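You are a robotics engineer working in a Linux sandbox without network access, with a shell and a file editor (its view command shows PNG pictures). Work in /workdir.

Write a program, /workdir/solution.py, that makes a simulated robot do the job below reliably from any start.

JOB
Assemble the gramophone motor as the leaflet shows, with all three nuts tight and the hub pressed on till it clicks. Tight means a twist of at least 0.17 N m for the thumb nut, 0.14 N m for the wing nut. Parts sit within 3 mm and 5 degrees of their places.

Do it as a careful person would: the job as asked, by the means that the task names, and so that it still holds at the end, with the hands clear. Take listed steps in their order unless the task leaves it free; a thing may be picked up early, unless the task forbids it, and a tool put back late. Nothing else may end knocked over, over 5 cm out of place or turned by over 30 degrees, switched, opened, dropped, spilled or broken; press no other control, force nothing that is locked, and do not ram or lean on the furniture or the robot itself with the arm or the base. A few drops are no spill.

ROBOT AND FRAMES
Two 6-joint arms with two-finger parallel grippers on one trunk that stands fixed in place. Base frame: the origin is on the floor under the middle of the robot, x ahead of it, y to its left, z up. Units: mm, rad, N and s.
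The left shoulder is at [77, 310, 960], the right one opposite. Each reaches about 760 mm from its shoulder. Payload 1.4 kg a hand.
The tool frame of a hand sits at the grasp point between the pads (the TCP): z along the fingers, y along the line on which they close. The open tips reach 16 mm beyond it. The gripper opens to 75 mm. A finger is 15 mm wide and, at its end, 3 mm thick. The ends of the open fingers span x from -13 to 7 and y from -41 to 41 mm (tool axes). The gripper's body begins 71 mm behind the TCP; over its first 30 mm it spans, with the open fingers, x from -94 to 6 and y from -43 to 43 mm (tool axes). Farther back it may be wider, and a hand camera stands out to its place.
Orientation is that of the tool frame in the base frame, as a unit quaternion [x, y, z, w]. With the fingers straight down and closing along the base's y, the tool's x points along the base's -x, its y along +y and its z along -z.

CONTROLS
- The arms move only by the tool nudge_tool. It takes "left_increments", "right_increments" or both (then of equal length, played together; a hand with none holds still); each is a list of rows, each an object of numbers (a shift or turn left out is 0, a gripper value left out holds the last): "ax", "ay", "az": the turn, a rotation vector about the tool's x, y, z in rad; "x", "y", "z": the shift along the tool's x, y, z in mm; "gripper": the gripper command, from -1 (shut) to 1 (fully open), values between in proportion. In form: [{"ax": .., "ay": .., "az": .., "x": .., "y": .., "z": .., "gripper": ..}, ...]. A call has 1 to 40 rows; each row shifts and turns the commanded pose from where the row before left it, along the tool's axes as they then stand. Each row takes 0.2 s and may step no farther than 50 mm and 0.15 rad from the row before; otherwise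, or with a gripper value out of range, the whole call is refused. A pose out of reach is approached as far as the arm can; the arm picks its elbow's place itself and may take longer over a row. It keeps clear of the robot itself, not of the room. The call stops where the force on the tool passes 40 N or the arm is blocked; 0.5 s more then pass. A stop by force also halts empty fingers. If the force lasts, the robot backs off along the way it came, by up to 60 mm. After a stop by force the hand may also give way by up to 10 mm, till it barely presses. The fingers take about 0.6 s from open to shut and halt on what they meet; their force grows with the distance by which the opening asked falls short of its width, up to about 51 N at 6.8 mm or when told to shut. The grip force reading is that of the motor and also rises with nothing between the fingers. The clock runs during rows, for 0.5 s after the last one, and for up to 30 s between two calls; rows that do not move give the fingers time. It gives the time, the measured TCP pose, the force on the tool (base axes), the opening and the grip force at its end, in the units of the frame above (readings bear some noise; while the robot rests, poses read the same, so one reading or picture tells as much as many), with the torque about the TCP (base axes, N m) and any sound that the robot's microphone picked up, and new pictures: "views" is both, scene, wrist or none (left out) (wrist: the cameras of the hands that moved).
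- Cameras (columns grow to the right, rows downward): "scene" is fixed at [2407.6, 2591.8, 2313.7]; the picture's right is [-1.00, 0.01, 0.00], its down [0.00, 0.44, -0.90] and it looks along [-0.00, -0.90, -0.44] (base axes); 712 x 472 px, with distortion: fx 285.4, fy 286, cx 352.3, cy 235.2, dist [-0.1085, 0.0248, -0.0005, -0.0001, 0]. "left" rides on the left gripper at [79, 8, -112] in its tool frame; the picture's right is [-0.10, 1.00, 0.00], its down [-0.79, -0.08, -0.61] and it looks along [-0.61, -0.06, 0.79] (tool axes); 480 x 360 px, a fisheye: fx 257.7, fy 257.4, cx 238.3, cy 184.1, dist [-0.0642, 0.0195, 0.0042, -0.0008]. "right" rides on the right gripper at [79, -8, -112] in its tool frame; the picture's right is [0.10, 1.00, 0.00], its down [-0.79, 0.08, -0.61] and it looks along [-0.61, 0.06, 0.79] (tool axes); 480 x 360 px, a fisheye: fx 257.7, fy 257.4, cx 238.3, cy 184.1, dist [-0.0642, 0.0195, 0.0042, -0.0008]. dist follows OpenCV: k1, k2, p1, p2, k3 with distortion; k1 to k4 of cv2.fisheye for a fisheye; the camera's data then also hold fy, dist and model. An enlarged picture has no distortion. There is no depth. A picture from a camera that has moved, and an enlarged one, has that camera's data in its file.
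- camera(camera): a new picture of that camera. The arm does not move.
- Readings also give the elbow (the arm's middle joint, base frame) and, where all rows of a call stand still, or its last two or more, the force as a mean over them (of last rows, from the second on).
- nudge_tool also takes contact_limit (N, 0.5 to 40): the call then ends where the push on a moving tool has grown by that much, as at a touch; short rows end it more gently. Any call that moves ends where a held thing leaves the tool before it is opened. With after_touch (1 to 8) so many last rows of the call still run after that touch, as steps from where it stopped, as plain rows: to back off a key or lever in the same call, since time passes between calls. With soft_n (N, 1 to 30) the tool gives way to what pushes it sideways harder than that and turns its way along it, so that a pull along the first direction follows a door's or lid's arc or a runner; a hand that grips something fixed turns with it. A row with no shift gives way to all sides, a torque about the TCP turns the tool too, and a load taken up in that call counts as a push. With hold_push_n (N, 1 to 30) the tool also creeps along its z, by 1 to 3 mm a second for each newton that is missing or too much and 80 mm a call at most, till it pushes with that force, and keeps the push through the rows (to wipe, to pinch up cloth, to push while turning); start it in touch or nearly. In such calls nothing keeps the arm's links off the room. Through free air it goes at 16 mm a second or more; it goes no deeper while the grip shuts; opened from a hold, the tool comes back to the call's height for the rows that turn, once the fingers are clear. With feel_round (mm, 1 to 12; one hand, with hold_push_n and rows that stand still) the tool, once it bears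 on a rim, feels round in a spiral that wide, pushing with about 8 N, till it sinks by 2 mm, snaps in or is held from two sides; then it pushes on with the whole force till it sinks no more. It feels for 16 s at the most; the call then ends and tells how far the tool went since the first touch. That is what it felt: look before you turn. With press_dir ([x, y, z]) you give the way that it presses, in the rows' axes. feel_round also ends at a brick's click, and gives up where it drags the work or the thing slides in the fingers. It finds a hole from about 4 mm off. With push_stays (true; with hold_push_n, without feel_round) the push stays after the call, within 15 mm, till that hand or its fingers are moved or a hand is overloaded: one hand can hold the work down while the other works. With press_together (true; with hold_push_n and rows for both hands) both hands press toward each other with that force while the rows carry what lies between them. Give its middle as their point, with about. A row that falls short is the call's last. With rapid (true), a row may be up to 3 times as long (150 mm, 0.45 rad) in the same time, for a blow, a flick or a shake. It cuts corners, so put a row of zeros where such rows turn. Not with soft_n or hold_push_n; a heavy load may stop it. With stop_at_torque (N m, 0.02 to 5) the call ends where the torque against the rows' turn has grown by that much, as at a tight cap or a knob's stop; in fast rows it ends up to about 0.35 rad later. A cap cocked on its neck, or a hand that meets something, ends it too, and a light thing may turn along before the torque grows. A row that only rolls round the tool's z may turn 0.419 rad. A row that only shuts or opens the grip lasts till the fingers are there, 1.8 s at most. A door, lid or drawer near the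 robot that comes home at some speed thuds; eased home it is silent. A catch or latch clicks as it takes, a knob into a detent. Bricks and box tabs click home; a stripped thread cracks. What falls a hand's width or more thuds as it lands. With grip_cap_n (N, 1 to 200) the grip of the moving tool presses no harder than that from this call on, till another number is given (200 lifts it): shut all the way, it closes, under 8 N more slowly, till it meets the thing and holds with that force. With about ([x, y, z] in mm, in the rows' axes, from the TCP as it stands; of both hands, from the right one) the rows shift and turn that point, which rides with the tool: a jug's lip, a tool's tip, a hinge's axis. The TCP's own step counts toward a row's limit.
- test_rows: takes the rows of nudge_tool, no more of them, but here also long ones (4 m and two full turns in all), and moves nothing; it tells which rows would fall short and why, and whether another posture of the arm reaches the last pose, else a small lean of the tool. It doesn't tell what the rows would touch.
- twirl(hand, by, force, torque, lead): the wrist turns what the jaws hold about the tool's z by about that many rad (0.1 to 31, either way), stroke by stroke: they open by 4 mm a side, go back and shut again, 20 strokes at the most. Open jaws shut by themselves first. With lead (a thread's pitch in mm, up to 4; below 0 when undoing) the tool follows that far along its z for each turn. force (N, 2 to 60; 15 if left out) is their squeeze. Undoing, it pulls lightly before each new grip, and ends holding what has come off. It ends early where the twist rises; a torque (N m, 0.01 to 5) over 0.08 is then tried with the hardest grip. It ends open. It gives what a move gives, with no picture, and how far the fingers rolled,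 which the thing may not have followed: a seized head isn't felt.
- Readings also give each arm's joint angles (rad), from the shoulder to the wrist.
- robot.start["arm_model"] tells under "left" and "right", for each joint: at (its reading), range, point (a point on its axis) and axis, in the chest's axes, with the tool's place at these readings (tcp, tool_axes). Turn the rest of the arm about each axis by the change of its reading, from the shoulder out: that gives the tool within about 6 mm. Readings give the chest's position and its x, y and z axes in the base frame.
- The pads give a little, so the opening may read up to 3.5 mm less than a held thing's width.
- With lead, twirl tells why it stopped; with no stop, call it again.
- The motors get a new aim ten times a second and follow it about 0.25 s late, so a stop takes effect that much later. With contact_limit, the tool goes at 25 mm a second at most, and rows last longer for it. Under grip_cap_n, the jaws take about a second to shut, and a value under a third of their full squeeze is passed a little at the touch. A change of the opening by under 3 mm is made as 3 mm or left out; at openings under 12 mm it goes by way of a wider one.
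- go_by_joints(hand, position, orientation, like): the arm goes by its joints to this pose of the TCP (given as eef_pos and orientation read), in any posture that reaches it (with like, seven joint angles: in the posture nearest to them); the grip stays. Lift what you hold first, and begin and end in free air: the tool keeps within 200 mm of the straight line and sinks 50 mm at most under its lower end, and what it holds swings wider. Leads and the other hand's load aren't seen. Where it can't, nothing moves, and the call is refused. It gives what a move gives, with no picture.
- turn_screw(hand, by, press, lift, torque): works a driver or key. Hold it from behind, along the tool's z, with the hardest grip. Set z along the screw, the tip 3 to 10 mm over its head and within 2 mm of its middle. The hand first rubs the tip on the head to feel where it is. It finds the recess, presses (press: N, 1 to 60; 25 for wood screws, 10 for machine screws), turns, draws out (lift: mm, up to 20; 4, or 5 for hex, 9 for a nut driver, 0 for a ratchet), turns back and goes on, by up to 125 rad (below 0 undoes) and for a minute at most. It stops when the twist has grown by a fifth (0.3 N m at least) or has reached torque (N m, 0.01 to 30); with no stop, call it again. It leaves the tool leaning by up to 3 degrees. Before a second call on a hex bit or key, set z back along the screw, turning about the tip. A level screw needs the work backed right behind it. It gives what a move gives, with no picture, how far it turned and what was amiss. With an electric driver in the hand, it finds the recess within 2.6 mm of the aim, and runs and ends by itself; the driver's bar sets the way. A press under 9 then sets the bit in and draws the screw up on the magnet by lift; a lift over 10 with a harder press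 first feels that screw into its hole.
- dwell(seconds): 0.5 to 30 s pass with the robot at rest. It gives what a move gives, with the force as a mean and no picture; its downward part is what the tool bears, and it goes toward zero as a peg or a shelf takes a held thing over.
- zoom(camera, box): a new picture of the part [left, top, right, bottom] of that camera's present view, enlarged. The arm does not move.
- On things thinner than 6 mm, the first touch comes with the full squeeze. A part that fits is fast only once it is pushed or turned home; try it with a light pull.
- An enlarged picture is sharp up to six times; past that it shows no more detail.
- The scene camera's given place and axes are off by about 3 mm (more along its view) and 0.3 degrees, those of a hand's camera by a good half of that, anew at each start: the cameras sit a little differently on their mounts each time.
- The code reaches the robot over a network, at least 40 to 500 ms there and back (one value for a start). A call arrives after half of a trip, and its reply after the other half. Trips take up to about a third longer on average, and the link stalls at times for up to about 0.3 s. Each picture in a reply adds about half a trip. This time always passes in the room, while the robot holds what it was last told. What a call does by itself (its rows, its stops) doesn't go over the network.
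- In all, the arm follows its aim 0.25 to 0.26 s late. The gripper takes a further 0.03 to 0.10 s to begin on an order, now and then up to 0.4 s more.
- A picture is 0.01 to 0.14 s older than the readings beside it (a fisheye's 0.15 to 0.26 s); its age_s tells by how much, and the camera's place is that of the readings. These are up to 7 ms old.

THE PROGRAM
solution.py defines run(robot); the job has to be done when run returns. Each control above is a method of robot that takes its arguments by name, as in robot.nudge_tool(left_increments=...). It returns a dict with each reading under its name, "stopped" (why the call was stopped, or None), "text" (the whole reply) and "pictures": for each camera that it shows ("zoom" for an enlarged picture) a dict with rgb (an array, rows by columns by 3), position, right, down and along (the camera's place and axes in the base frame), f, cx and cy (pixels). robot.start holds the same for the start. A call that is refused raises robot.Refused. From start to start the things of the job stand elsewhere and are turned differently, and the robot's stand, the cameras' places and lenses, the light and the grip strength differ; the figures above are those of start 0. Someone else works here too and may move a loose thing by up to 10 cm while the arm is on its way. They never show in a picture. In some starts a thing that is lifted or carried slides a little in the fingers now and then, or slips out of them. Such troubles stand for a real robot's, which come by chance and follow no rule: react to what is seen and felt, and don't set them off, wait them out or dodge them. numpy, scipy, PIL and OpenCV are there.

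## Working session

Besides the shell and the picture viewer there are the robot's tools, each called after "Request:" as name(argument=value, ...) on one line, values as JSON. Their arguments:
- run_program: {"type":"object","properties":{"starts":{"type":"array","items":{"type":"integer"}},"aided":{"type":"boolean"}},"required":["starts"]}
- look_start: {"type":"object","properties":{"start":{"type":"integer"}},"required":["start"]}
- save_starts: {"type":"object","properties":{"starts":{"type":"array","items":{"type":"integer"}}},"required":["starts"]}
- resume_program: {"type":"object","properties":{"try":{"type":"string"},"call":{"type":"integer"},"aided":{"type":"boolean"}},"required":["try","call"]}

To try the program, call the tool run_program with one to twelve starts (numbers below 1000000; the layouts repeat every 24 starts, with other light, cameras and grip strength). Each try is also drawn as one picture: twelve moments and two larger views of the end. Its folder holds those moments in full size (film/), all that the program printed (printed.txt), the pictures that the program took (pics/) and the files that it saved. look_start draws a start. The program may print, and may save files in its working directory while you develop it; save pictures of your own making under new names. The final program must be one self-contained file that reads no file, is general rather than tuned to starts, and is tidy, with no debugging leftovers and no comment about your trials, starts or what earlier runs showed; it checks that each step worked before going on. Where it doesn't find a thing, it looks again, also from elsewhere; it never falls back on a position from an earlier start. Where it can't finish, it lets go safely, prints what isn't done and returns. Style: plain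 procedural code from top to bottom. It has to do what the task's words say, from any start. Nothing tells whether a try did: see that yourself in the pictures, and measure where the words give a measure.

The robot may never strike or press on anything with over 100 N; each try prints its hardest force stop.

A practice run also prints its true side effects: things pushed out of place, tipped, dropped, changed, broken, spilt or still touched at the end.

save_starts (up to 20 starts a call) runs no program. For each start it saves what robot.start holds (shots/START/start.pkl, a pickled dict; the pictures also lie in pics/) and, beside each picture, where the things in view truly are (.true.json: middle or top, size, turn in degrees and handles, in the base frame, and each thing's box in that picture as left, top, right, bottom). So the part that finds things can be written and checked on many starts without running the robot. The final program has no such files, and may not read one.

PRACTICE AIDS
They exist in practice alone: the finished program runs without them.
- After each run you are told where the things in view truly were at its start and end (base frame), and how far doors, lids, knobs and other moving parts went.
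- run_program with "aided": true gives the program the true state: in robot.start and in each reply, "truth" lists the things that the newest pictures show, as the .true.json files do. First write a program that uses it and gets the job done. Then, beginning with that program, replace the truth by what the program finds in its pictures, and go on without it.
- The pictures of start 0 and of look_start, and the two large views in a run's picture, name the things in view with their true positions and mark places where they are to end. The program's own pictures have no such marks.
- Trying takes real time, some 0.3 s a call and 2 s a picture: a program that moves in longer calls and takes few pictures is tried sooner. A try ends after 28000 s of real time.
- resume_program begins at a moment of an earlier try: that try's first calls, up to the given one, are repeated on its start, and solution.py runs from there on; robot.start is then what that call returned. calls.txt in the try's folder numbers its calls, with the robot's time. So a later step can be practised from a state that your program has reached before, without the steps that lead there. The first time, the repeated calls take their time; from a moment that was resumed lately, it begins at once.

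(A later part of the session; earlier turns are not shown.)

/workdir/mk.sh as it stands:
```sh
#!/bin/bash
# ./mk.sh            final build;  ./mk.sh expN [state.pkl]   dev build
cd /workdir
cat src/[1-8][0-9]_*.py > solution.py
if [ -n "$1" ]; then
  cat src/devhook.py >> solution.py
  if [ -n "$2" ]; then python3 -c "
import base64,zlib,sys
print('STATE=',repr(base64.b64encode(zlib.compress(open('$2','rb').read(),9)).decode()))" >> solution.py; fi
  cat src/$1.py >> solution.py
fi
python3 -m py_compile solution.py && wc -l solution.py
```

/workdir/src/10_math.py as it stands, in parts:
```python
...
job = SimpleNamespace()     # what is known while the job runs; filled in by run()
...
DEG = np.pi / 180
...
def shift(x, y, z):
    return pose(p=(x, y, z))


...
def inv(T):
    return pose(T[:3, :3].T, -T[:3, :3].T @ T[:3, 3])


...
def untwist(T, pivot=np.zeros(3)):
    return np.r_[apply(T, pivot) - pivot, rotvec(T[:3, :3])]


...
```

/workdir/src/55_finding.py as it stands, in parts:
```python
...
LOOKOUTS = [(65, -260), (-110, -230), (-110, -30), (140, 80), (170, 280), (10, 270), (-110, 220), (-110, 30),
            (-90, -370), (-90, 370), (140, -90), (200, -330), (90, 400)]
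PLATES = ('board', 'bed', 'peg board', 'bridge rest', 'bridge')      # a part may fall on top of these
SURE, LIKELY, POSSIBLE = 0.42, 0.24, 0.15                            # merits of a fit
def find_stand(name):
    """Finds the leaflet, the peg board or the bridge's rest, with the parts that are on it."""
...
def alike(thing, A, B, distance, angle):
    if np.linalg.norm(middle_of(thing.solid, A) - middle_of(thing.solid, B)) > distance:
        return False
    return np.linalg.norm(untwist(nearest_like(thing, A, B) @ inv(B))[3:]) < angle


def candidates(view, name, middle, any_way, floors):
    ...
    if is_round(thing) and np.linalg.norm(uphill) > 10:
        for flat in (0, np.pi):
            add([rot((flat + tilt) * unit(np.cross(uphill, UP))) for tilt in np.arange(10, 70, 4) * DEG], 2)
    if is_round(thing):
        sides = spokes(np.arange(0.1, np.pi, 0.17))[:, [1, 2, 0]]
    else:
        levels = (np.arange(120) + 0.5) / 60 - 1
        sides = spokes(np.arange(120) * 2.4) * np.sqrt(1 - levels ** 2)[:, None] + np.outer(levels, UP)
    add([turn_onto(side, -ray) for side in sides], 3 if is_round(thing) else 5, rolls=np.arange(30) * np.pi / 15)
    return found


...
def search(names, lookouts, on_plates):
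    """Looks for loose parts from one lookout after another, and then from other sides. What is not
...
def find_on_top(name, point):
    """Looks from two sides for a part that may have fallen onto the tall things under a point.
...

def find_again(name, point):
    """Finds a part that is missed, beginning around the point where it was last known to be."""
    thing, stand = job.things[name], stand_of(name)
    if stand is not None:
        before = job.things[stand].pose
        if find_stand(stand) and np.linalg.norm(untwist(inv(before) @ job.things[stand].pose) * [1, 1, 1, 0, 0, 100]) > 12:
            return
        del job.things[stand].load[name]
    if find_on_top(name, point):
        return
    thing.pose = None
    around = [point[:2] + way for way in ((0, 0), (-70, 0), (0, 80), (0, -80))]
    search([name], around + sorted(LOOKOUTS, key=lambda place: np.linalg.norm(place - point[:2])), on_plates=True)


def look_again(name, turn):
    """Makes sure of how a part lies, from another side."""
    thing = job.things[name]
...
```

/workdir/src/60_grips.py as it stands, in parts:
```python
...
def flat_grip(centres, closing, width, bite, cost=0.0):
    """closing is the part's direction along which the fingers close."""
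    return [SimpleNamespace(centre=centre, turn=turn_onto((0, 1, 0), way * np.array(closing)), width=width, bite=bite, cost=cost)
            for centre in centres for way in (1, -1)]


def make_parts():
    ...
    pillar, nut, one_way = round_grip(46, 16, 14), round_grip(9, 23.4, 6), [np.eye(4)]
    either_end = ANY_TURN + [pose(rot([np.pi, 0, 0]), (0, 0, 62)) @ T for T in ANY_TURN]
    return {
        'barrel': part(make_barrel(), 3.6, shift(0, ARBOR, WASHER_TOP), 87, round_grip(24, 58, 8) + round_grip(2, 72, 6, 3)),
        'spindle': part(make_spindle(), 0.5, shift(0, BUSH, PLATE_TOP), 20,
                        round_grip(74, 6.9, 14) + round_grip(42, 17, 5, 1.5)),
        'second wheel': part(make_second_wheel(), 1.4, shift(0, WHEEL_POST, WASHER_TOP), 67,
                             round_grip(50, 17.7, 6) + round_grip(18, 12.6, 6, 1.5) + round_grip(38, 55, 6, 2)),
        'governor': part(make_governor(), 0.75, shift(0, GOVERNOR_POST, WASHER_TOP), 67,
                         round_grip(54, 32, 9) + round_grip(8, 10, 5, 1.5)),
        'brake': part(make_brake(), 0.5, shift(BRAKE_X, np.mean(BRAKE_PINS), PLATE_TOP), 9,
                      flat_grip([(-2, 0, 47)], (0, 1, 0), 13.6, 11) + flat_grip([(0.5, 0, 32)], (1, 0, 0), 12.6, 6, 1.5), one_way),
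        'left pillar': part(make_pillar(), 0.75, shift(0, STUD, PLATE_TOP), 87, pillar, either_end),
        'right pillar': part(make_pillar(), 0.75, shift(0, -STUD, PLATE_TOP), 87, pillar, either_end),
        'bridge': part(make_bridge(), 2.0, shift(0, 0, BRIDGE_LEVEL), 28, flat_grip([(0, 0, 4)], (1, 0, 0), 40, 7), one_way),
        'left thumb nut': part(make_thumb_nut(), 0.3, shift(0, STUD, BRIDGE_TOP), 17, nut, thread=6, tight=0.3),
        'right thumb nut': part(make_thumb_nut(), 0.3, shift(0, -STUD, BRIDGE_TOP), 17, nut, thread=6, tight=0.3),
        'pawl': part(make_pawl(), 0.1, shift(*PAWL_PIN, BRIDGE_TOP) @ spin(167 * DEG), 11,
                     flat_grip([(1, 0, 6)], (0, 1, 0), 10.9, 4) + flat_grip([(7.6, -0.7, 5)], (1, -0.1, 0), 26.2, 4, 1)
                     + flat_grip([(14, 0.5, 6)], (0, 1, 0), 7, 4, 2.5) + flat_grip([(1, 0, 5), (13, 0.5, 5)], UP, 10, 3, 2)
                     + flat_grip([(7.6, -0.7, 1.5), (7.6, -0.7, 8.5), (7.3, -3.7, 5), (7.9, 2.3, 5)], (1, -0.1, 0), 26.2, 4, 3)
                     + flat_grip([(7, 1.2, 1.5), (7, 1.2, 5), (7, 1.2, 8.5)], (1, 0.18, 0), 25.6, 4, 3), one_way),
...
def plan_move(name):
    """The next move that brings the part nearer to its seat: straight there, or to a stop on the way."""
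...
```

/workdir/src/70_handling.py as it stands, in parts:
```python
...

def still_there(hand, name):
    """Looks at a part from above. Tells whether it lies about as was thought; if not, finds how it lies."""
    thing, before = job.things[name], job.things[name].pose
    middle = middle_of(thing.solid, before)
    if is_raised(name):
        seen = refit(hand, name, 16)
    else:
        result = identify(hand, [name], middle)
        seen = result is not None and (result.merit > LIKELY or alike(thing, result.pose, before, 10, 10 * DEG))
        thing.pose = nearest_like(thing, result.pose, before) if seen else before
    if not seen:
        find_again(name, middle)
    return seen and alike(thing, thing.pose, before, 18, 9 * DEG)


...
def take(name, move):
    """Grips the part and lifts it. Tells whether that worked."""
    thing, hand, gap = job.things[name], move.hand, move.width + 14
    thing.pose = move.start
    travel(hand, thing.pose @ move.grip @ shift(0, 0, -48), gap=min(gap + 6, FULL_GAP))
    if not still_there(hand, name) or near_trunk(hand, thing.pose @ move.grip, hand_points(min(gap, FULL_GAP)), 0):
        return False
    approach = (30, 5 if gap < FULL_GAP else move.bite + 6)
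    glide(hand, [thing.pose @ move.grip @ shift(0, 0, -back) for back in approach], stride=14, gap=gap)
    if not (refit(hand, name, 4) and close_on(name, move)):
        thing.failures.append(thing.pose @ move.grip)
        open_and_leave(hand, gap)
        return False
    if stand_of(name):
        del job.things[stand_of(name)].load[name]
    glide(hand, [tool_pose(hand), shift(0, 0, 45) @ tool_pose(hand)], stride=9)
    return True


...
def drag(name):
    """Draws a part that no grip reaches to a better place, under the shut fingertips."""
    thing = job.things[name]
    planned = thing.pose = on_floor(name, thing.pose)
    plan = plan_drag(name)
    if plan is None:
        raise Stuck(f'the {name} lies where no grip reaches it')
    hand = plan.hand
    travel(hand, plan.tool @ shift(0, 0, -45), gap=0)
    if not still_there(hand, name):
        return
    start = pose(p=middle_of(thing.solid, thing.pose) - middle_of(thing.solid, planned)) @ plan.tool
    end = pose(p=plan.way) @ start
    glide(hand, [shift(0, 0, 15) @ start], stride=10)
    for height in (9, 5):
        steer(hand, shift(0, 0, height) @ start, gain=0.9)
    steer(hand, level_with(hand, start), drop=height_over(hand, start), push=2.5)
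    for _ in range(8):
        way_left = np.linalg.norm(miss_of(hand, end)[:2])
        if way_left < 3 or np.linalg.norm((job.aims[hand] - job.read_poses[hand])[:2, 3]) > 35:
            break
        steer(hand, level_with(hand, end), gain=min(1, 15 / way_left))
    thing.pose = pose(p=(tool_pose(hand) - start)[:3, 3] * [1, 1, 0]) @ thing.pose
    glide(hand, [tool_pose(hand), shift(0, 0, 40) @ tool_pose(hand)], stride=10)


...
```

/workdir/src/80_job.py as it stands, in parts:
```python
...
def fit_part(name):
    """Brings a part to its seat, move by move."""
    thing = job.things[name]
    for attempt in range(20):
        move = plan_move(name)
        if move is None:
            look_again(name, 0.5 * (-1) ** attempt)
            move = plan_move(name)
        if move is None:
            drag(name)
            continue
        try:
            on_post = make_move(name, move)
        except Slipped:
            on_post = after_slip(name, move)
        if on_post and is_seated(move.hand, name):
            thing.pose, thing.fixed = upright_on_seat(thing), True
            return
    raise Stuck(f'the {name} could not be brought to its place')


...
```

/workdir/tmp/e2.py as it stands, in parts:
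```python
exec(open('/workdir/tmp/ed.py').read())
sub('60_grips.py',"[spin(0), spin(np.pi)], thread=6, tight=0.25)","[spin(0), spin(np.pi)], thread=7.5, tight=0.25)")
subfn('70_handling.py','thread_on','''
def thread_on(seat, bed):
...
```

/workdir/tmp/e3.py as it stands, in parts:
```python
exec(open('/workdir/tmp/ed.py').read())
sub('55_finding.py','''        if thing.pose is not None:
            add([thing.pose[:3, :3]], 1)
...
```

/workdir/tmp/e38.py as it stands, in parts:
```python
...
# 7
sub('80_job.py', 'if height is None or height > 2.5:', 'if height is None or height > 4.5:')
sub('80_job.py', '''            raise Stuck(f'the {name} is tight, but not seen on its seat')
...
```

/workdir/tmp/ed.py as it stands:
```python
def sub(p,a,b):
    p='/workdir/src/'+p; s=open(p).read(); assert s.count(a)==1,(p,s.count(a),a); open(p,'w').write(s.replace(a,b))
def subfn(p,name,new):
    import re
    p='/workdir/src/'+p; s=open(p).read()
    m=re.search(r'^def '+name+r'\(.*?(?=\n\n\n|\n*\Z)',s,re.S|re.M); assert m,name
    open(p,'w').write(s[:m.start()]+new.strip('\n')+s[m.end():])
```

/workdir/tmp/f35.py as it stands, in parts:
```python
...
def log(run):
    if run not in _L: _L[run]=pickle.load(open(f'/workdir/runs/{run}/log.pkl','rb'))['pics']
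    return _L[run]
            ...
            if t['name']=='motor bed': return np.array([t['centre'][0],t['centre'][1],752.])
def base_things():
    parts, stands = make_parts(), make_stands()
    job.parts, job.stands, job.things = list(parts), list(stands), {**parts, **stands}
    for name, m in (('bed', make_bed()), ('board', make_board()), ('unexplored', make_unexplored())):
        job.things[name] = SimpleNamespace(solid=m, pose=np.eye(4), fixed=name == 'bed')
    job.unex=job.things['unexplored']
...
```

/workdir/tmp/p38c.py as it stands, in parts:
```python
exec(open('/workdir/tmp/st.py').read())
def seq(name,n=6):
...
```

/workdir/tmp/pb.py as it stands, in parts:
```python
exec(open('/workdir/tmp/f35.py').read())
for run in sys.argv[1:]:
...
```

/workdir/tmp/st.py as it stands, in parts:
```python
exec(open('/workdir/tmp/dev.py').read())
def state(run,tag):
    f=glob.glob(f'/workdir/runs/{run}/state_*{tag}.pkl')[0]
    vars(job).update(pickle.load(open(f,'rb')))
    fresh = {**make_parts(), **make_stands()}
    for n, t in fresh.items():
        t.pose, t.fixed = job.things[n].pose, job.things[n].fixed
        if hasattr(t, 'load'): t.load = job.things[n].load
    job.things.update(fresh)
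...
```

```bash
cd /workdir; tmp/g 038_start79 452 562 "PLAN|RAKE|FIND|SLIP|took|drag|HEIGHT|STOP|HEARD|ov[0-9]+ id|refit" 175 | head -60
```

```text
[453] ov140 HEIGHT right thumb nut -0.5 score 0.53 [0.2 -99.9 92.4] head -46 tilt 0 d [-0. -0. 1.] yaw -121.0 tilt 0
[453] PLAN pawl right cost 18.0 leans -9 50 from [-151.85 56.34 -7.71] to [-99. 31.5 5. ] head 120 tilt 0 
[455] ov141 id right -> True (pawl merit 0.72 score 0.76 [-149.7 52.1 -7.4] head -100 tilt 90 d [1. 2. 0.] yaw 81.0 tilt 90)
[457] ov142 refit right pawl score 0.67/263 moved [1.4 -1.9 -0.6 0.5 -0.4 -0.8] [-148.4 50.2 -8.1] head -101 tilt 91 d [-1. 4. 1.] yaw 81.0 tilt 90
[463] took pawl False gap 40.0 grip force 0.1
[463] PLAN pawl NONE [-148.4 50.2 -8.1] head -101 tilt 91 d [-3. 22. 1.] yaw 120.0 tilt 90
[466] ov143 id left -> True (pawl merit 0.48 score 0.72 [-151.6 74.7 -5. ] head -62 tilt 89 d [1. -3. -2.] yaw 120.0 tilt 90)
[466] PLAN pawl left cost 23.2 leans 24 35 from [-151.59 74.7 -3.03] to [-99. 31.5 4. ] head -110 tilt 90 
[468] ov144 id left -> True (pawl merit 0.56 score 0.60 [-153.8 77.2 -8.5] head -62 tilt 88 d [3. -5. 1.] yaw 120.0 tilt 90)
[468] took pawl False gap 30.3 grip force 0.0
[468] PLAN pawl NONE [-153.8 77.2 -8.5] head -62 tilt 88 d [3. -5. 1.] yaw 120.0 tilt 90
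[470] ov145 id left -> True (pawl merit 0.58 score 0.71 [-152.2 75. -8.8] head -59 tilt 94 d [1. -3. 2.] yaw 120.0 tilt 90)
[470] PLAN pawl NONE [-152.2 75. -8.8] head -59 tilt 94 d [1. -3. 2.] yaw 120.0 tilt 90
[470] RAKE pawl [-152.2 75. -8.8] head -59 tilt 94 d [1. -3. 2.] yaw 120.0 tilt 90
[470] drag plan ('left', array([-15., 0., 0.]), np.float64(0.19242495511185487), array([0., 0., -1.]), array([-0.68, 0.73, 0. ]))
[472] ov146 id left -> True (pawl merit 0.67 score 0.74 [-152.2 72.9 -8.8] head -61 tilt 91 d [1. -1. 2.] yaw 120.0 tilt 90)
[480] dragged [-169.8 72.7 -8.8] head -61 tilt 91 d [10. -3. 2.] yaw -164.0 tilt 180
[480] PLAN pawl left cost 17.5 leans -6 55 from [-169.84 72.69 -7.83] to [-82.5 291. 5. ] head 120 tilt 0 
[482] ov147 id left -> True (pawl merit 0.69 score 0.75 [-159. 72.9 -6.8] head -61 tilt 180 d [-1. -3. -0.] yaw -164.0 tilt 180)
[482] took pawl False gap 45.6 grip force 0.1
[482] PLAN pawl right cost 23.4 leans 0 0 from [-158.97 72.85 -6.76] to [-87. -229.5 5. ] head 166 tilt 180 
[485] ov148 id right -> True (pawl merit 0.71 score 0.75 [-157.3 68.4 -6.7] head -61 tilt 179 d [-3. 2. -0.] yaw -164.0 tilt 180)
[487] ov149 refit right pawl score 0.68/292 moved [0.3 -0.5 -0.3 -0.3 -0. -0.1] [-157.1 67.9 -6.9] head -61 tilt 179 d [-3. 2. -0.] yaw -164.0 tilt 180
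[494] took pawl True gap 9.6 grip force 58.1
[501] PLAN pawl right cost 19.4 leans -35 40 from [-87. -229.5 5. ] to [-99. 31.5 4.5] head -7 tilt 90 
[503] ov151 id right -> True (pawl merit 0.76 score 0.80 [-86.9 -225. 5.8] head 166 tilt 180 d [5. -4. -1.] yaw 63.0 tilt 180)
[505] ov152 refit right pawl score 0.71/241 moved [0.5 -0.8 0.1 1.6 -0.4 -0.3] [-86.3 -225.8 5.8] head 166 tilt 178 d [4. -3. -1.] yaw 63.0 tilt 180
[511] took pawl True gap 25.0 grip force 57.9
[518] PLAN pawl left cost 10.8 leans 40 -35 from [-99. 31.5 4.54] to [-82.5 291. 5. ] head 180 tilt 0 
[521] ov154 id left -> True (pawl merit 0.63 score 0.65 [-94.9 36.8 4.9] head -7 tilt 89 d [1. -1. -2.] yaw 173.0 tilt 90)
[523] ov155 refit left pawl score 0.67/253 moved [-0.7 0.5 -0.1 -0.2 0.3 -0.1] [-95.6 37.3 4.8] head -7 tilt 89 d [2. -1. -2.] yaw 173.0 tilt 90
[527] took pawl True gap 24.8 grip force 58.0
[534] PLAN pawl left cost 2.1 leans 15 15 from [-82.5 291. 5. ] to SEAT
[536] ov157 id left -> True (pawl merit 0.70 score 0.73 [-80.7 292.8 4.8] head 179 tilt 0 d [-1. -3. 0.] yaw -77.0 tilt 0)
[538] ov158 refit left pawl score 0.68/293 moved [-0.7 1.4 0.1 0. 0.2 0.1] [-81.4 294.1 5. ] head 180 tilt 0 d [-1. -4. 0.] yaw -77.0 tilt 0
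[542] took pawl True gap 9.2 grip force 57.9
[560] ov163 HEIGHT pawl -1.1 score 0.57 [4.2 25.3 89.9] head 166 tilt 1 d [-1. -1. 1.] yaw -91.0 tilt 0
[560] PLAN ratchet left cost 3.5 leans 41 40 from [246.83 277.77 -7.68] to SEAT
[562] ov164 id left -> True (ratchet merit 0.45 score 0.48 [240.7 272.1 -7. ] head -12 tilt 0 d [-7. 1. -1.] yaw 111.0 tilt 0)
```

```bash
cd /workdir; cat > tmp/e4.py <<'E'
exec(open('/workdir/tmp/ed.py').read())
sub('60_grips.py',"""flat_grip([(-2, 0, 47)], (0, 1, 0), 13.6, 11) + flat_grip([(0.5, 0, 32)], (1, 0, 0), 12.6, 6, 1.5), one_way),""",
"""flat_grip([(-2, 0, 47)], (0, 1, 0), 13.6, 11) + flat_grip([(0.5, 0, 32)], (1, 0, 0), 12.6, 6, 1.5)
                      + flat_grip([(0.5, 0, 24)], (0, 1, 0), 13.6, 6, 2) + flat_grip([(0, 0, 5)], (0, 1, 0), 37.7, 6, 2.5), one_way),""")
subfn('55_finding.py','find_again','''
def find_again(name, point):
    """Finds a part that is missed, beginning around the point where it was last known to be.
    A stand near that point may have moved as well, with the part or without it."""
    thing = job.things[name]
    for stand in ('peg board', 'bridge rest'):
        before, load = job.things[stand].pose, job.things[stand].load
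        if np.linalg.norm(before[:2, 3] - point[:2]) < 220 and find_stand(stand):
            if name in load and np.linalg.norm(untwist(inv(before) @ job.things[stand].pose) * [1, 1, 1, 0, 0, 100]) > 12:
                return
        load.pop(name, None)
    if find_on_top(name, point):
        return
    thing.pose = None
    around = [point[:2] + way for way in ((0, 0), (-70, 0), (0, 80), (0, -80))]
    search([name], around + sorted(LOOKOUTS, key=lambda place: np.linalg.norm(place - point[:2])), on_plates=True)
''')
sub('70_handling.py','''def still_there(hand, name):
    """Looks at a part from above. Tells whether it lies about as was thought; if not, finds how it lies."""''',
'''def still_there(hand, name, turn):
    """Looks at a part from above. Tells whether it lies as was thought, within so many rad; if not, finds how it lies."""''')
sub('70_handling.py',"alike(thing, thing.pose, before, 18, 9 * DEG)","alike(thing, thing.pose, before, 18, turn)")
sub('70_handling.py',"if not still_there(hand, name) or near_trunk","if not still_there(hand, name, 9 * DEG) or near_trunk")
sub('70_handling.py',"    if not still_there(hand, name):\n        return\n","    if not still_there(hand, name, 25 * DEG):\n        return\n")
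sub('80_job.py',"range(20)","range(30)")
E
python3 tmp/e4.py; cat tmp/st.py; cat > tmp/p39.py <<'E'
exec(open('/workdir/tmp/st.py').read())
state('038_start77','governor')
exec(open('/workdir/tmp/f35.py').read().split('def base_things')[0].replace("exec(open('/workdir/tmp/dev.py').read())",''))
p=[p for p in log('038_start77') if p['call']==188][0]
del job.things['peg board'].load['brake']
for n in ('peg board','left pillar','right pillar'): job.things[n].pose=shift(5,25,0)@job.things[n].pose
job.things['brake'].pose=p['poses']['brake'][0]
t=time.time(); mv=plan_move('brake'); print(time.time()-t, mv and (mv.cost,mv.centre,mv.width,mv.rest is None))
E
OMP_NUM_THREADS=1 python3 tmp/p39.py
```

```text
exec(open('/workdir/tmp/dev.py').read())
def state(run,tag):
    f=glob.glob(f'/workdir/runs/{run}/state_*{tag}.pkl')[0]
    vars(job).update(pickle.load(open(f,'rb')))
    fresh = {**make_parts(), **make_stands()}
    for n, t in fresh.items():
        t.pose, t.fixed = job.things[n].pose, job.things[n].fixed
        if hasattr(t, 'load'): t.load = job.things[n].load
    job.things.update(fresh)
def lean_of(T): return round(np.degrees(np.arctan2(-T[2,0],-T[2,2])))
def show(n,mv):
    if mv is None: return 'NONE'
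    return f'{mv.hand[0]}{mv.cost:.1f}w{mv.width:.0f}({lean_of(mv.start@mv.grip)},{lean_of(mv.goal@mv.grip)})'+('S' if mv.rest is not None else '')
12.219282150268555 (np.float64(19.978310280099965), (0, 0, 5), 37.7, False)
```

```bash
cd /workdir; tmp/g 038_start84 44 146 "ov[0-9]+ id|spots|stand" 165 | awk '{print}' | head -70
```

```text
[44] ov21 stand peg board True score 0.55 [70.9 -269.8 15.2] head -1 tilt 0 d [-6. 10. -0.] yaw -90.0 tilt 0
[46] ov22 spots [(-70, -194), (-62, -246)]
[47] ov23 identify right 7 [-70. -194. 0.] -> True (left thumb nut merit 0.59 score 0.62 [-70.4 -198.5 5.8] head 0 tilt 0 d [-7. 6. 1.] yaw -153.0 tilt 0)
[48] ov24 identify right 6 [-62. -246. 0.] -> True (right thumb nut merit 0.54 score 0.64 [-60. -244.8 4.9] head -7 tilt 0 d [-6. 7. 2.] yaw -12.0 tilt 0)
[50] ov25 spots [(-146, -118), (-88, -188), (-78, -232)]
[51] ov26 identify right 5 [-146. -118. 0.] -> True (pawl merit 0.28 score 0.34 [-137. -116.7 3.2] head 31 tilt 0 d [5. -1. 2.] yaw 134.0 tilt 0)
[52] ov27 identify right 5 [-88. -188. 0.] -> False (wing nut merit 0.14 score 0.22 [-84.6 -183.6 10.1] head 28 tilt 99 d [-65. 374. -12.] yaw 3.0 tilt 89)
[53] ov28 identify right 5 [-78. -232. 0.] -> True (pawl merit 0.16 score 0.24 [-78.5 -234.4 10.5] head 87 tilt 0 d [-53. 116. -5.] yaw 134.0 tilt 0)
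[55] ov29 identify right 5 [-136.97 -116.68 3.17] -> True (pawl merit 0.46 score 0.64 [-135.4 -118.4 3.2] head 32 tilt 7 d [3. 0. 2.] yaw 134.0 tilt 0)
[57] ov30 identify right 4 [-78.53 -234.44 10.47] -> False (wing nut merit 0.12 score 0.20 [-74.6 -236. 23.6] head 111 tilt 87 d [-75. 426. -26.] yaw 3.0 tilt 89)
[59] ov31 spots [(-152, 190), (-84, -184), (-68, -228), (-2, -154)]
[60] ov32 identify right 4 [-152. 190. 0.] -> True (wing nut merit 0.27 score 0.33 [-153.3 191.4 -3.4] head -169 tilt 92 d [3. -1. 1.] yaw 3.0 tilt 89)
[61] ov33 identify right 4 [-84. -184. 0.] -> True (wing nut merit 0.19 score 0.27 [-85.8 -183.8 17.3] head -63 tilt 92 d [-64. 374. -19.] yaw 3.0 tilt 89)
[64] ov34 identify left 4 [-153.32 191.41 -3.4 ] -> True (wing nut merit 0.43 score 0.54 [-151.3 191.7 -4.9] head -178 tilt 89 d [1. -2. 3.] yaw 3.0 tilt 89)
[67] ov35 identify right 3 [-85.77 -183.79 17.26] -> False (ratchet merit -0.11 score 0.19 [-83.9 -210.6 22.6] head 152 tilt 89 d [167. 436. -19.] yaw -134.0 tilt 0)
[69] ov36 spots [(78, 118), (50, 160), (112, 226), (184, 88), (58, 190)]
[70] ov37 identify right 3 [78. 118. 0.] -> False 
[71] ov38 identify right 3 [50. 160. 0.] -> False (ratchet merit 0.06 score 0.30 [32.7 150. 18.3] head -109 tilt 89 d [50. 75. -14.] yaw -134.0 tilt 0)
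[72] ov39 identify right 3 [112. 226. 0.] -> True (ratchet merit 0.22 score 0.34 [107.3 221.7 5.7] head 1 tilt 1 d [-24. 3. -2.] yaw -134.0 tilt 0)
[73] ov40 identify right 3 [184. 88. 0.] -> True (hub merit 0.16 score 0.24 [174.2 91.2 1.6] head -11 tilt 155 d [-18. -1. 14.] yaw -75.0 tilt 0)
[74] ov41 identify right 3 [58. 190. 0.] -> False (hub merit 0.15 score 0.21 [100.2 204.2 14.6] head -8 tilt 1 d [56. -114. 1.] yaw -75.0 tilt 0)
[77] ov42 identify left 3 [107.3 221.72 5.68] -> True (ratchet merit 0.48 score 0.52 [84.6 225.4 4.3] head -145 tilt 0 d [-2. -0. -0.] yaw -134.0 tilt 0)
[80] ov43 id right -> False (barrel merit -1.34 score 0.10 [145.8 86.8 14.3] head -173 tilt 0 d [40. 205. -3.] yaw 138.0 tilt 12)
[83] ov44 spots [(216, 284), (166, 320), (178, 58), (196, 310), (190, 270), (142, 92), (164, 268), (184, 92), (194, 212)]
[84] ov45 id left -> True (barrel merit 0.56 score 0.62 [186.1 291.9 12.7] head -1 tilt 12 d [-0. 0. -2.] yaw 138.0 tilt 12)
[85] ov46 id left -> True (hub merit 0.35 score 0.52 [156.9 88.5 15.6] head -6 tilt 1 d [-1. 1. 0.] yaw -75.0 tilt 0)
[86] ov47 id left -> True (hub merit 0.34 score 0.50 [156.8 88.7 15.8] head 1 tilt 1 d [-1. 1. 0.] yaw -75.0 tilt 0)
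[87] ov48 id left -> True (hub merit 0.38 score 0.52 [156.8 88.8 16. ] head -13 tilt 1 d [-1. 1. 0.] yaw -75.0 tilt 0)
[90] ov49 id right -> False (hub merit 0.10 score 0.15 [172.4 87.4 2.3] head -175 tilt 155 d [-16. 3. 14.] yaw -75.0 tilt 0)
[93] ov50 spots [(-166, 186), (-148, 212)]
[94] ov51 id left -> False 
[96] ov52 spots [(-136, 396), (-150, 214), (-166, 184)]
[97] ov53 id left -> False 
[98] ov54 id left -> False 
[101] ov55 spots [(-2, -156), (-162, 180)]
[103] ov56 spots [(-88, -180), (-74, -226), (76, -144)]
[104] ov57 id right -> False (hub merit 0.04 score 0.23 [-78.6 -244.8 28.4] head -120 tilt 153 d [235. 335. -12.] yaw -75.0 tilt 0)
[107] ov58 spots [(-140, 392), (-150, 214), (-166, 190)]
[108] ov59 id left -> False 
[111] ov60 spots [(188, 118)]
[112] ov61 id right -> True (hub merit 0.41 score 0.51 [165.4 91.6 14.2] head 4 tilt 1 d [-9. -2. 2.] yaw -75.0 tilt 0)
[114] ov62 id right -> False 
[116] ov63 spots []
[119] ov64 spots [(170, 340), (156, 390), (194, 208)]
[120] ov65 id left -> False 
[121] ov66 id left -> False 
[122] ov67 id left -> False 
[125] ov68 spots [(-172, -126), (-114, -118)]
[126] ov69 id right -> False 
[127] ov70 id right -> False 
[129] ov71 spots [(-88, -186), (-76, -232)]
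[130] ov72 id right -> False 
[131] ov73 id right -> False 
[133] ov74 spots [(-2, -154)]
[135] ov75 spots [(76, 126), (54, 168), (-150, 112), (-118, 168), (196, 114), (180, 96), (-150, 82), (188, 60), (116, 230)]
[136] ov76 id right -> False 
[137] ov77 id right -> False 
[138] ov78 id right -> False 
[139] ov79 id right -> False 
[140] ov80 id right -> True (hub merit 0.28 score 0.34 [186.1 86.3 14.1] head -3 tilt 3 d [-30. 4. 2.] yaw -75.0 tilt 0)
[141] ov81 id right -> True (hub merit 0.23 score 0.28 [184. 81.1 18.8] head -3 tilt 1 d [-28. 9. -3.] yaw -75.0 tilt 0)
[142] ov82 id right -> False 
[143] ov83 id right -> False 
[145] ov84 id right -> True (hub merit 0.31 score 0.31 [183.9 84.3 14.5] head -4 tilt 1 d [-28. 6. 1.] yaw -75.0 tilt 0)
```

```bash
cd /workdir; ./mk.sh full; python3 -m pyflakes solution.py 2>/dev/null | head; cp -r src old/src_039
```

```text
2545 solution.py
```

Request:
run_program(starts=[112,113,115,118,119,96,104,107,97,98,99,103], aided=true)

```text
start 112: the program ran to its end; ended at 1351 s after 565 calls; force stops 0; side effects: none; picture: runs/039_start112/film.png
truly, at the start (base frame, mm): spring barrel middle [596.0, 240.0, 768.0], turned -123.0 degrees; second wheel middle [570.0, -120.0, 788.0], turned -90.0 degrees; turntable spindle middle [570.0, -270.0, 805.0], turned -90.0 degrees; governor middle [570.0, -200.0, 789.0], turned -90.0 degrees; speed brake middle [497.0, -260.0, 790.0], turned -90.0 degrees; pillar middle [490.0, -135.0, 791.0], turned -90.0 degrees; pillar middle [490.0, -195.0, 791.0], turned -90.0 degrees; motor bridge middle [475.0, 333.0, 771.0], turned -90.0 degrees; pawl middle [398.0, 392.0, 757.0], turned 65.0 degrees; ratchet wheel middle [619.0, 396.0, 756.0], turned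 178.0 degrees; thumb nut middle [334.0, -94.0, 759.0], turned 96.0 degrees; thumb nut middle [339.0, -198.0, 759.0], turned 9.0 degrees; wing nut middle [532.0, 445.0, 760.0], turned -100.0 degrees; turntable hub middle [589.0, 134.0, 768.0], turned -173.0 degrees; bridge rest middle [475.0, 333.0, 757.0], turned -90.0 degrees; peg board middle [530.0, -195.0, 767.0], turned -90.0 degrees
truly, at the end (base frame, mm): spring barrel middle [465.0, 115.0, 786.0], turned 177.0 degrees; second wheel middle [465.0, 70.0, 798.0], turned -20.0 degrees; turntable spindle middle [465.0, 34.0, 813.0], turned -44.0 degrees; governor middle [465.0, 6.0, 799.0], turned -40.0 degrees; speed brake middle [437.0, 5.0, 798.0], turned -90.0 degrees; pillar middle [465.0, 165.0, 799.0], turned -110.0 degrees; pillar middle [465.0, -36.0, 799.0], turned -120.0 degrees; motor bridge middle [465.0, 65.0, 839.0], turned -90.0 degrees; pawl middle [469.0, 89.0, 843.0], turned -90.0 degrees; ratchet wheel middle [465.0, 115.0, 842.0], turned 98.0 degrees; thumb nut middle [465.0, 165.0, 845.0], turned 128.0 degrees; thumb nut middle [465.0, -35.0, 845.0], turned -8.0 degrees; wing nut middle [465.0, 115.0, 857.0], turned 1.0 degrees; turntable hub middle [465.0, 34.0, 861.0], turned -163.0 degrees; bridge rest middle [475.0, 333.0, 757.0], turned -90.0 degrees; peg board middle [530.0, -195.0, 767.0], turned -90.0 degrees
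711]   ov172 HEIGHT wing nut 0.8 score 0.57 [ -0.1  49.9 105.3] head 91 tilt 0 TRUE [  0.  50. 105.] d [ 0.  0. -0.] yaw 1.0 tilt 0
[538 t=1300 r=5028/3711] checkpoint wing nut
[538 t=1300 r=5028/3711] PLAN hub left cost 1.6 leans 25 25 from [125.32  68.22  15.82] to SEAT
[539 t=1306 r=5034/3716]   travel left miss [-0.3  3.  -4.1  0.1  0.3  0.6] gap 68.0 
[540 t=1306 r=5038/3718]   ov173 identify left ['hub'] [125.32  68.22  15.82] -> True (hub merit 0.70 score 0.71 [125.1  69.9  15.8] head -41 tilt 1 TRUE [124.  69.  16.] d [-1. -1.  0.] yaw -173.0 tilt 0)
[542 t=1310 r=5046/3725]   ov174 refit left hub score 0.67/892 moved [-1.  -2.4  0.9 -0.1 -0.2 -0. ] [124.2  67.5  16.7] head -41 tilt 1 TRUE [124.  69.  16.] d [-0.  2. -1.] yaw -173.0 tilt 0
[543 t=1312 r=5048/3728]     steer drop 0.0 miss [ 0.9 -0.9  2.1  0.1  0.2  0.1] z 23.7 slack -1.6 Fz 1.0
[544 t=1313 r=5050/3729]     steer drop 0.0 miss [ 0.6 -0.7  0.6  0.2  0.2  0. ] z 25.2 slack -1.8 Fz -0.2
[546 t=1317 r=5069/3748]   took hub True gap 46.2 grip force 58.9
[547 t=1320 r=5075/3754]   travel left miss [ 1.9 -1.7  4.8 -0.2 -1.   0.4] gap 46.2 weight 1.7
[548 t=1320 r=5077/3756]   ov175 held hub True score 0.62 moved [-0.4  0.  -0.1 -0.   0.6  0. ] gap 46.2 [ -2.3 -29.6 131.5] head -30 tilt 2 TRUE [ -3. -29. 130.] d [-1.  1. -1.] yaw -163.0 tilt 2
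[549 t=1320 r=5081/3758]   ov176 bed_offset left score 0.58/1129 moved [-0.3  0.5  1.8 -0.1 -0.5  0.2] 
[550 t=1323 r=5087/3764]     steer drop 0.0 miss [-0.6 -0.5 -0.4 -0.1 -0.2  0. ] z 143.1 slack -3.2 Fz -1.3
[551 t=1323 r=5089/3766]   ov177 bed_offset left score 0.57/1107 moved [-0.5 -0.6  0.   0.1 -0.   0. ] 
[552 t=1325 r=5093/3770]     steer drop 6.0 miss [ 0.6 -0.3  6.  -0.  -0.  -0.2] z 136.7 slack -3.6 Fz -2.3
[553 t=1327 r=5102/3779]     steer drop 7.0 miss [ 0.5 -0.6  6.6  0.1  0.2 -0.2] z 130.1 slack 3.1 Fz -1.7
[554 t=1329 r=5114/3792]     steer drop 0.0 miss [-0.1 -0.   3.3 -0.2  0.  -0.1] z 126.8 slack 6.1 Fz -0.1
[554 t=1329 r=5114/3792]   touch_down True goal [ -5.19 -28.75 121.71]
[555 t=1331 r=5127/3805]   lowered, height -0.9
[559 t=1336 r=5187/3865] HEARD snap
[559 t=1338 r=5187/3865]   pressed True [ 0.   0.4 20.3]
[563 t=1344 r=5231/3907]   ov178 bed_offset left score 0.57/1122 moved [-0.8 -0.1  1.5 -0.  -0.5  0.1] 
[564 t=1344 r=5235/3910]   ov179 HEIGHT hub -1.6 score 0.69 [  1.1 -31.3 108.4] head -30 tilt 1 TRUE [  0. -31. 109.] d [-1.  0.  1.] yaw -163.0 tilt 0
[564 t=1344 r=5235/3910] checkpoint hub
The motor is assembled.

start 113: the program ran to its end; ended at 1506 s after 622 calls; force stops 2, the hardest at 44 N; side effects: none; picture: runs/039_start113/film.png
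truly, at the start (base frame, mm): spring barrel middle [585.0, 179.0, 768.0], turned 77.0 degrees; second wheel middle [570.0, -220.0, 788.0], turned -90.0 degrees; turntable spindle middle [570.0, -370.0, 805.0], turned -90.0 degrees; governor middle [570.0, -300.0, 789.0], turned -90.0 degrees; speed brake middle [497.0, -360.0, 790.0], turned -90.0 degrees; pillar middle [490.0, -235.0, 791.0], turned -90.0 degrees; pillar middle [490.0, -295.0, 791.0], turned -90.0 degrees; motor bridge middle [475.0, 233.0, 771.0], turned -90.0 degrees; pawl middle [311.0, -191.0, 745.0], turned 150.0 degrees; ratchet wheel middle [638.0, 296.0, 751.0], turned 2.0 degrees; thumb nut middle [313.0, -70.0, 749.0], turned 165.0 degrees; thumb nut middle [315.0, -113.0, 751.0], turned 21.0 degrees; wing nut middle [332.0, -27.0, 760.0], turned -164.0 degrees; turntable hub middle [575.0, 65.0, 768.0], turned -90.0 degrees; bridge rest middle [475.0, 233.0, 757.0], turned -90.0 degrees; motor bed middle [465.0, -35.0, 804.0], turned -90.0 degrees
truly, at the end (base frame, mm): spring barrel middle [465.0, 15.0, 786.0], turned 27.0 degrees; second wheel middle [464.0, -30.0, 798.0], turned -33.0 degrees; turntable spindle middle [465.0, -65.0, 813.0], turned -46.0 degrees; governor middle [464.0, -94.0, 799.0], turned -15.0 degrees; speed brake middle [436.0, -94.0, 798.0], turned -90.0 degrees; pillar middle [465.0, 65.0, 799.0], turned -37.0 degrees; pillar middle [464.0, -135.0, 799.0], turned -170.0 degrees; motor bridge middle [465.0, -35.0, 839.0], turned -90.0 degrees; pawl middle [469.0, -11.0, 843.0], turned -89.0 degrees; ratchet wheel middle [465.0, 15.0, 842.0], turned -57.0 degrees; thumb nut middle [465.0, 65.0, 845.0], turned -110.0 degrees; thumb nut middle [465.0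, -135.0, 845.0], turned -113.0 degrees; wing nut middle [465.0, 15.0, 857.0], turned 135.0 degrees; turntable hub middle [464.0, -64.0, 861.0], turned -101.0 degrees; bridge rest middle [475.0, 233.0, 757.0], turned -90.0 degrees; peg board middle [529.0, -296.0, 767.0], turned -90.0 degrees
grip 58.0 stop True miss [-1.5 -0.6  0.9  0.4  0.1  0.2] Tz 0.01 Fz -0.3 lead [ 0.6  1.4 -1. ]
[597 t=1461 r=5481/3912]   ov186 bed_offset left score 0.66/968 moved [-1.6 -1.   1.1 -0.3 -0.5 -0.1] 
[598 t=1461 r=5485/3915]   ov187 HEIGHT wing nut 0.3 score 0.61 [  0.4  50.3 104.8] head 45 tilt 0 TRUE [  0.  50. 105.] d [-0. -0.  0.] yaw 135.0 tilt 0
[598 t=1461 r=5485/3915] checkpoint wing nut
[598 t=1461 r=5485/3915] PLAN hub left cost 1.8 leans 30 30 from [111.32 100.51  16.05] to SEAT
[599 t=1468 r=5492/3921]   travel left miss [-0.1 -0.4  4.5 -0.3 -0.3  0.1] gap 67.8 
[600 t=1468 r=5495/3922]   ov188 identify left ['hub'] [111.32 100.51  16.05] -> True (hub merit 0.63 score 0.65 [111.5 100.2  16.6] head -34 tilt 0 TRUE [110. 100.  16.] d [-2. -0. -1.] yaw -90.0 tilt 0)
[602 t=1471 r=5501/3928]   ov189 refit left hub score 0.69/901 moved [-2.5 -1.4  0.7  0.2 -0.2  0. ] [109.   98.9  17.3] head -34 tilt 0 TRUE [110. 100.  16.] d [ 1.  1. -1.] yaw -90.0 tilt 0
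[603 t=1473 r=5503/3930]     steer drop 0.0 miss [-1.1 -0.4 -1.3  0.2 -0.2  0.3] z 27.4 slack 2.3 Fz 1.4
[605 t=1477 r=5513/3941]   took hub True gap 46.5 grip force 57.7
[606 t=1479 r=5519/3946]   travel left miss [ 1.6 -1.3  5.4 -0.6 -0.7  0.5] gap 46.5 weight 1.4
[607 t=1479 r=5520/3947]   ov190 held hub True score 0.70 moved [-0.1  0.2  0.1 -0.1  0.2  0.1] gap 46.5 [ -1.6 -29.9 130. ] head -45 tilt 1 TRUE [ -1. -29. 129.] d [ 1.  1. -1.] yaw -101.0 tilt 1
[608 t=1479 r=5522/3948]   ov191 bed_offset left score 0.56/947 moved [-0.7  0.4  2.  -0.2 -0.4  0.1] 
[609 t=1482 r=5526/3952]     steer drop 0.0 miss [-0.8 -0.1 -0.9 -0.1 -0.2  0.3] z 144.6 slack -3.0 Fz 0.5
[610 t=1482 r=5528/3954]   ov192 bed_offset left score 0.55/954 moved [ 0.  -0.1  0.2 -0.   0.   0. ] 
[611 t=1484 r=5530/3956]     steer drop 6.0 miss [-0.3 -0.5  5.1 -0.2  0.1 -0. ] z 139.4 slack -2.2 Fz -0.9
[612 t=1486 r=5539/3964]     steer drop 8.5 miss [ 0.9 -1.8 10.9 -0.1 -0.1 -0.1] z 128.5 slack 4.1 Fz -1.1
[612 t=1486 r=5539/3964]   touch_down True goal [ -3.57 -28.12 122.84]
[613 t=1488 r=5548/3974]   lowered, height -0.7
[616 t=1492 r=5585/4011] HEARD snap
[616 t=1494 r=5585/4011]   pressed True [ 2.3 -1.3 15.9]
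[620 t=1500 r=5611/4035]   ov193 bed_offset left score 0.59/1032 moved [-0.1  1.1  1.7 -0.2 -0.3  0.2] 
[621 t=1500 r=5614/4037]   ov194 HEIGHT hub -1.8 score 0.72 [ -0.  -30.3 108.2] head -45 tilt 1 TRUE [ -1. -29. 109.] d [-1.  1.  1.] yaw -101.0 tilt 1
[621 t=1500 r=5614/4037] checkpoint hub
The motor is assembled.

start 115: the program ran to its end; ended at 1228 s after 591 calls; force stops 0; side effects: none; picture: runs/039_start115/film.png
truly, at the start (base frame, mm): spring barrel middle [586.0, 156.0, 768.0], turned -80.0 degrees; second wheel middle [570.0, -220.0, 788.0], turned -90.0 degrees; turntable spindle middle [570.0, -370.0, 805.0], turned -90.0 degrees; governor middle [570.0, -300.0, 789.0], turned -90.0 degrees; speed brake middle [497.0, -360.0, 790.0], turned -90.0 degrees; pillar middle [490.0, -235.0, 791.0], turned -90.0 degrees; pillar middle [490.0, -295.0, 791.0], turned -90.0 degrees; motor bridge middle [475.0, 233.0, 771.0], turned -90.0 degrees; pawl middle [413.0, 137.0, 757.0], turned -8.0 degrees; ratchet wheel middle [598.0, 298.0, 756.0], turned -13.0 degrees; thumb nut middle [314.0, -82.0, 750.0], turned 16.0 degrees; thumb nut middle [334.0, -274.0, 759.0], turned 6.0 degrees; wing nut middle [403.0, 188.0, 760.0], turned 157.0 degrees; turntable hub middle [583.0, 7.0, 768.0], turned 178.0 degrees; bridge rest middle [475.0, 233.0, 757.0], turned -90.0 degrees; motor bed middle [465.0, -35.0, 804.0], turned -90.0 degrees
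truly, at the end (base frame, mm): spring barrel middle [465.0, 15.0, 786.0], turned -119.0 degrees; second wheel middle [465.0, -30.0, 798.0], turned -36.0 degrees; turntable spindle middle [465.0, -66.0, 813.0], turned -47.0 degrees; governor middle [465.0, -94.0, 799.0], turned -15.0 degrees; speed brake middle [436.0, -95.0, 798.0], turned -90.0 degrees; pillar middle [465.0, 64.0, 799.0], turned -37.0 degrees; pillar middle [465.0, -136.0, 799.0], turned -170.0 degrees; motor bridge middle [465.0, -35.0, 839.0], turned -90.0 degrees; pawl middle [469.0, -11.0, 843.0], turned -90.0 degrees; ratchet wheel middle [465.0, 15.0, 842.0], turned -93.0 degrees; thumb nut middle [465.0, 65.0, 845.0], turned 115.0 degrees; thumb nut middle [465.0, -135.0, 845.0], turned 23.0 degrees; wing nut middle [465.0, 15.0, 857.0], turned 56.0 degrees; turntable hub middle [465.0, -66.0, 861.0], turned -172.0 degrees; peg board middle [529.0, -295.0, 767.0], turned -90.0 degrees; bridge rest middle [475.0, 233.0, 757.0], turned -90.0 degrees
.43  16.33] -> True (hub merit 0.72 score 0.77 [117.9  42.8  15.6] head -56 tilt 0 TRUE [118.  42.  16.] d [ 0. -1.  0.] yaw 178.0 tilt 0)
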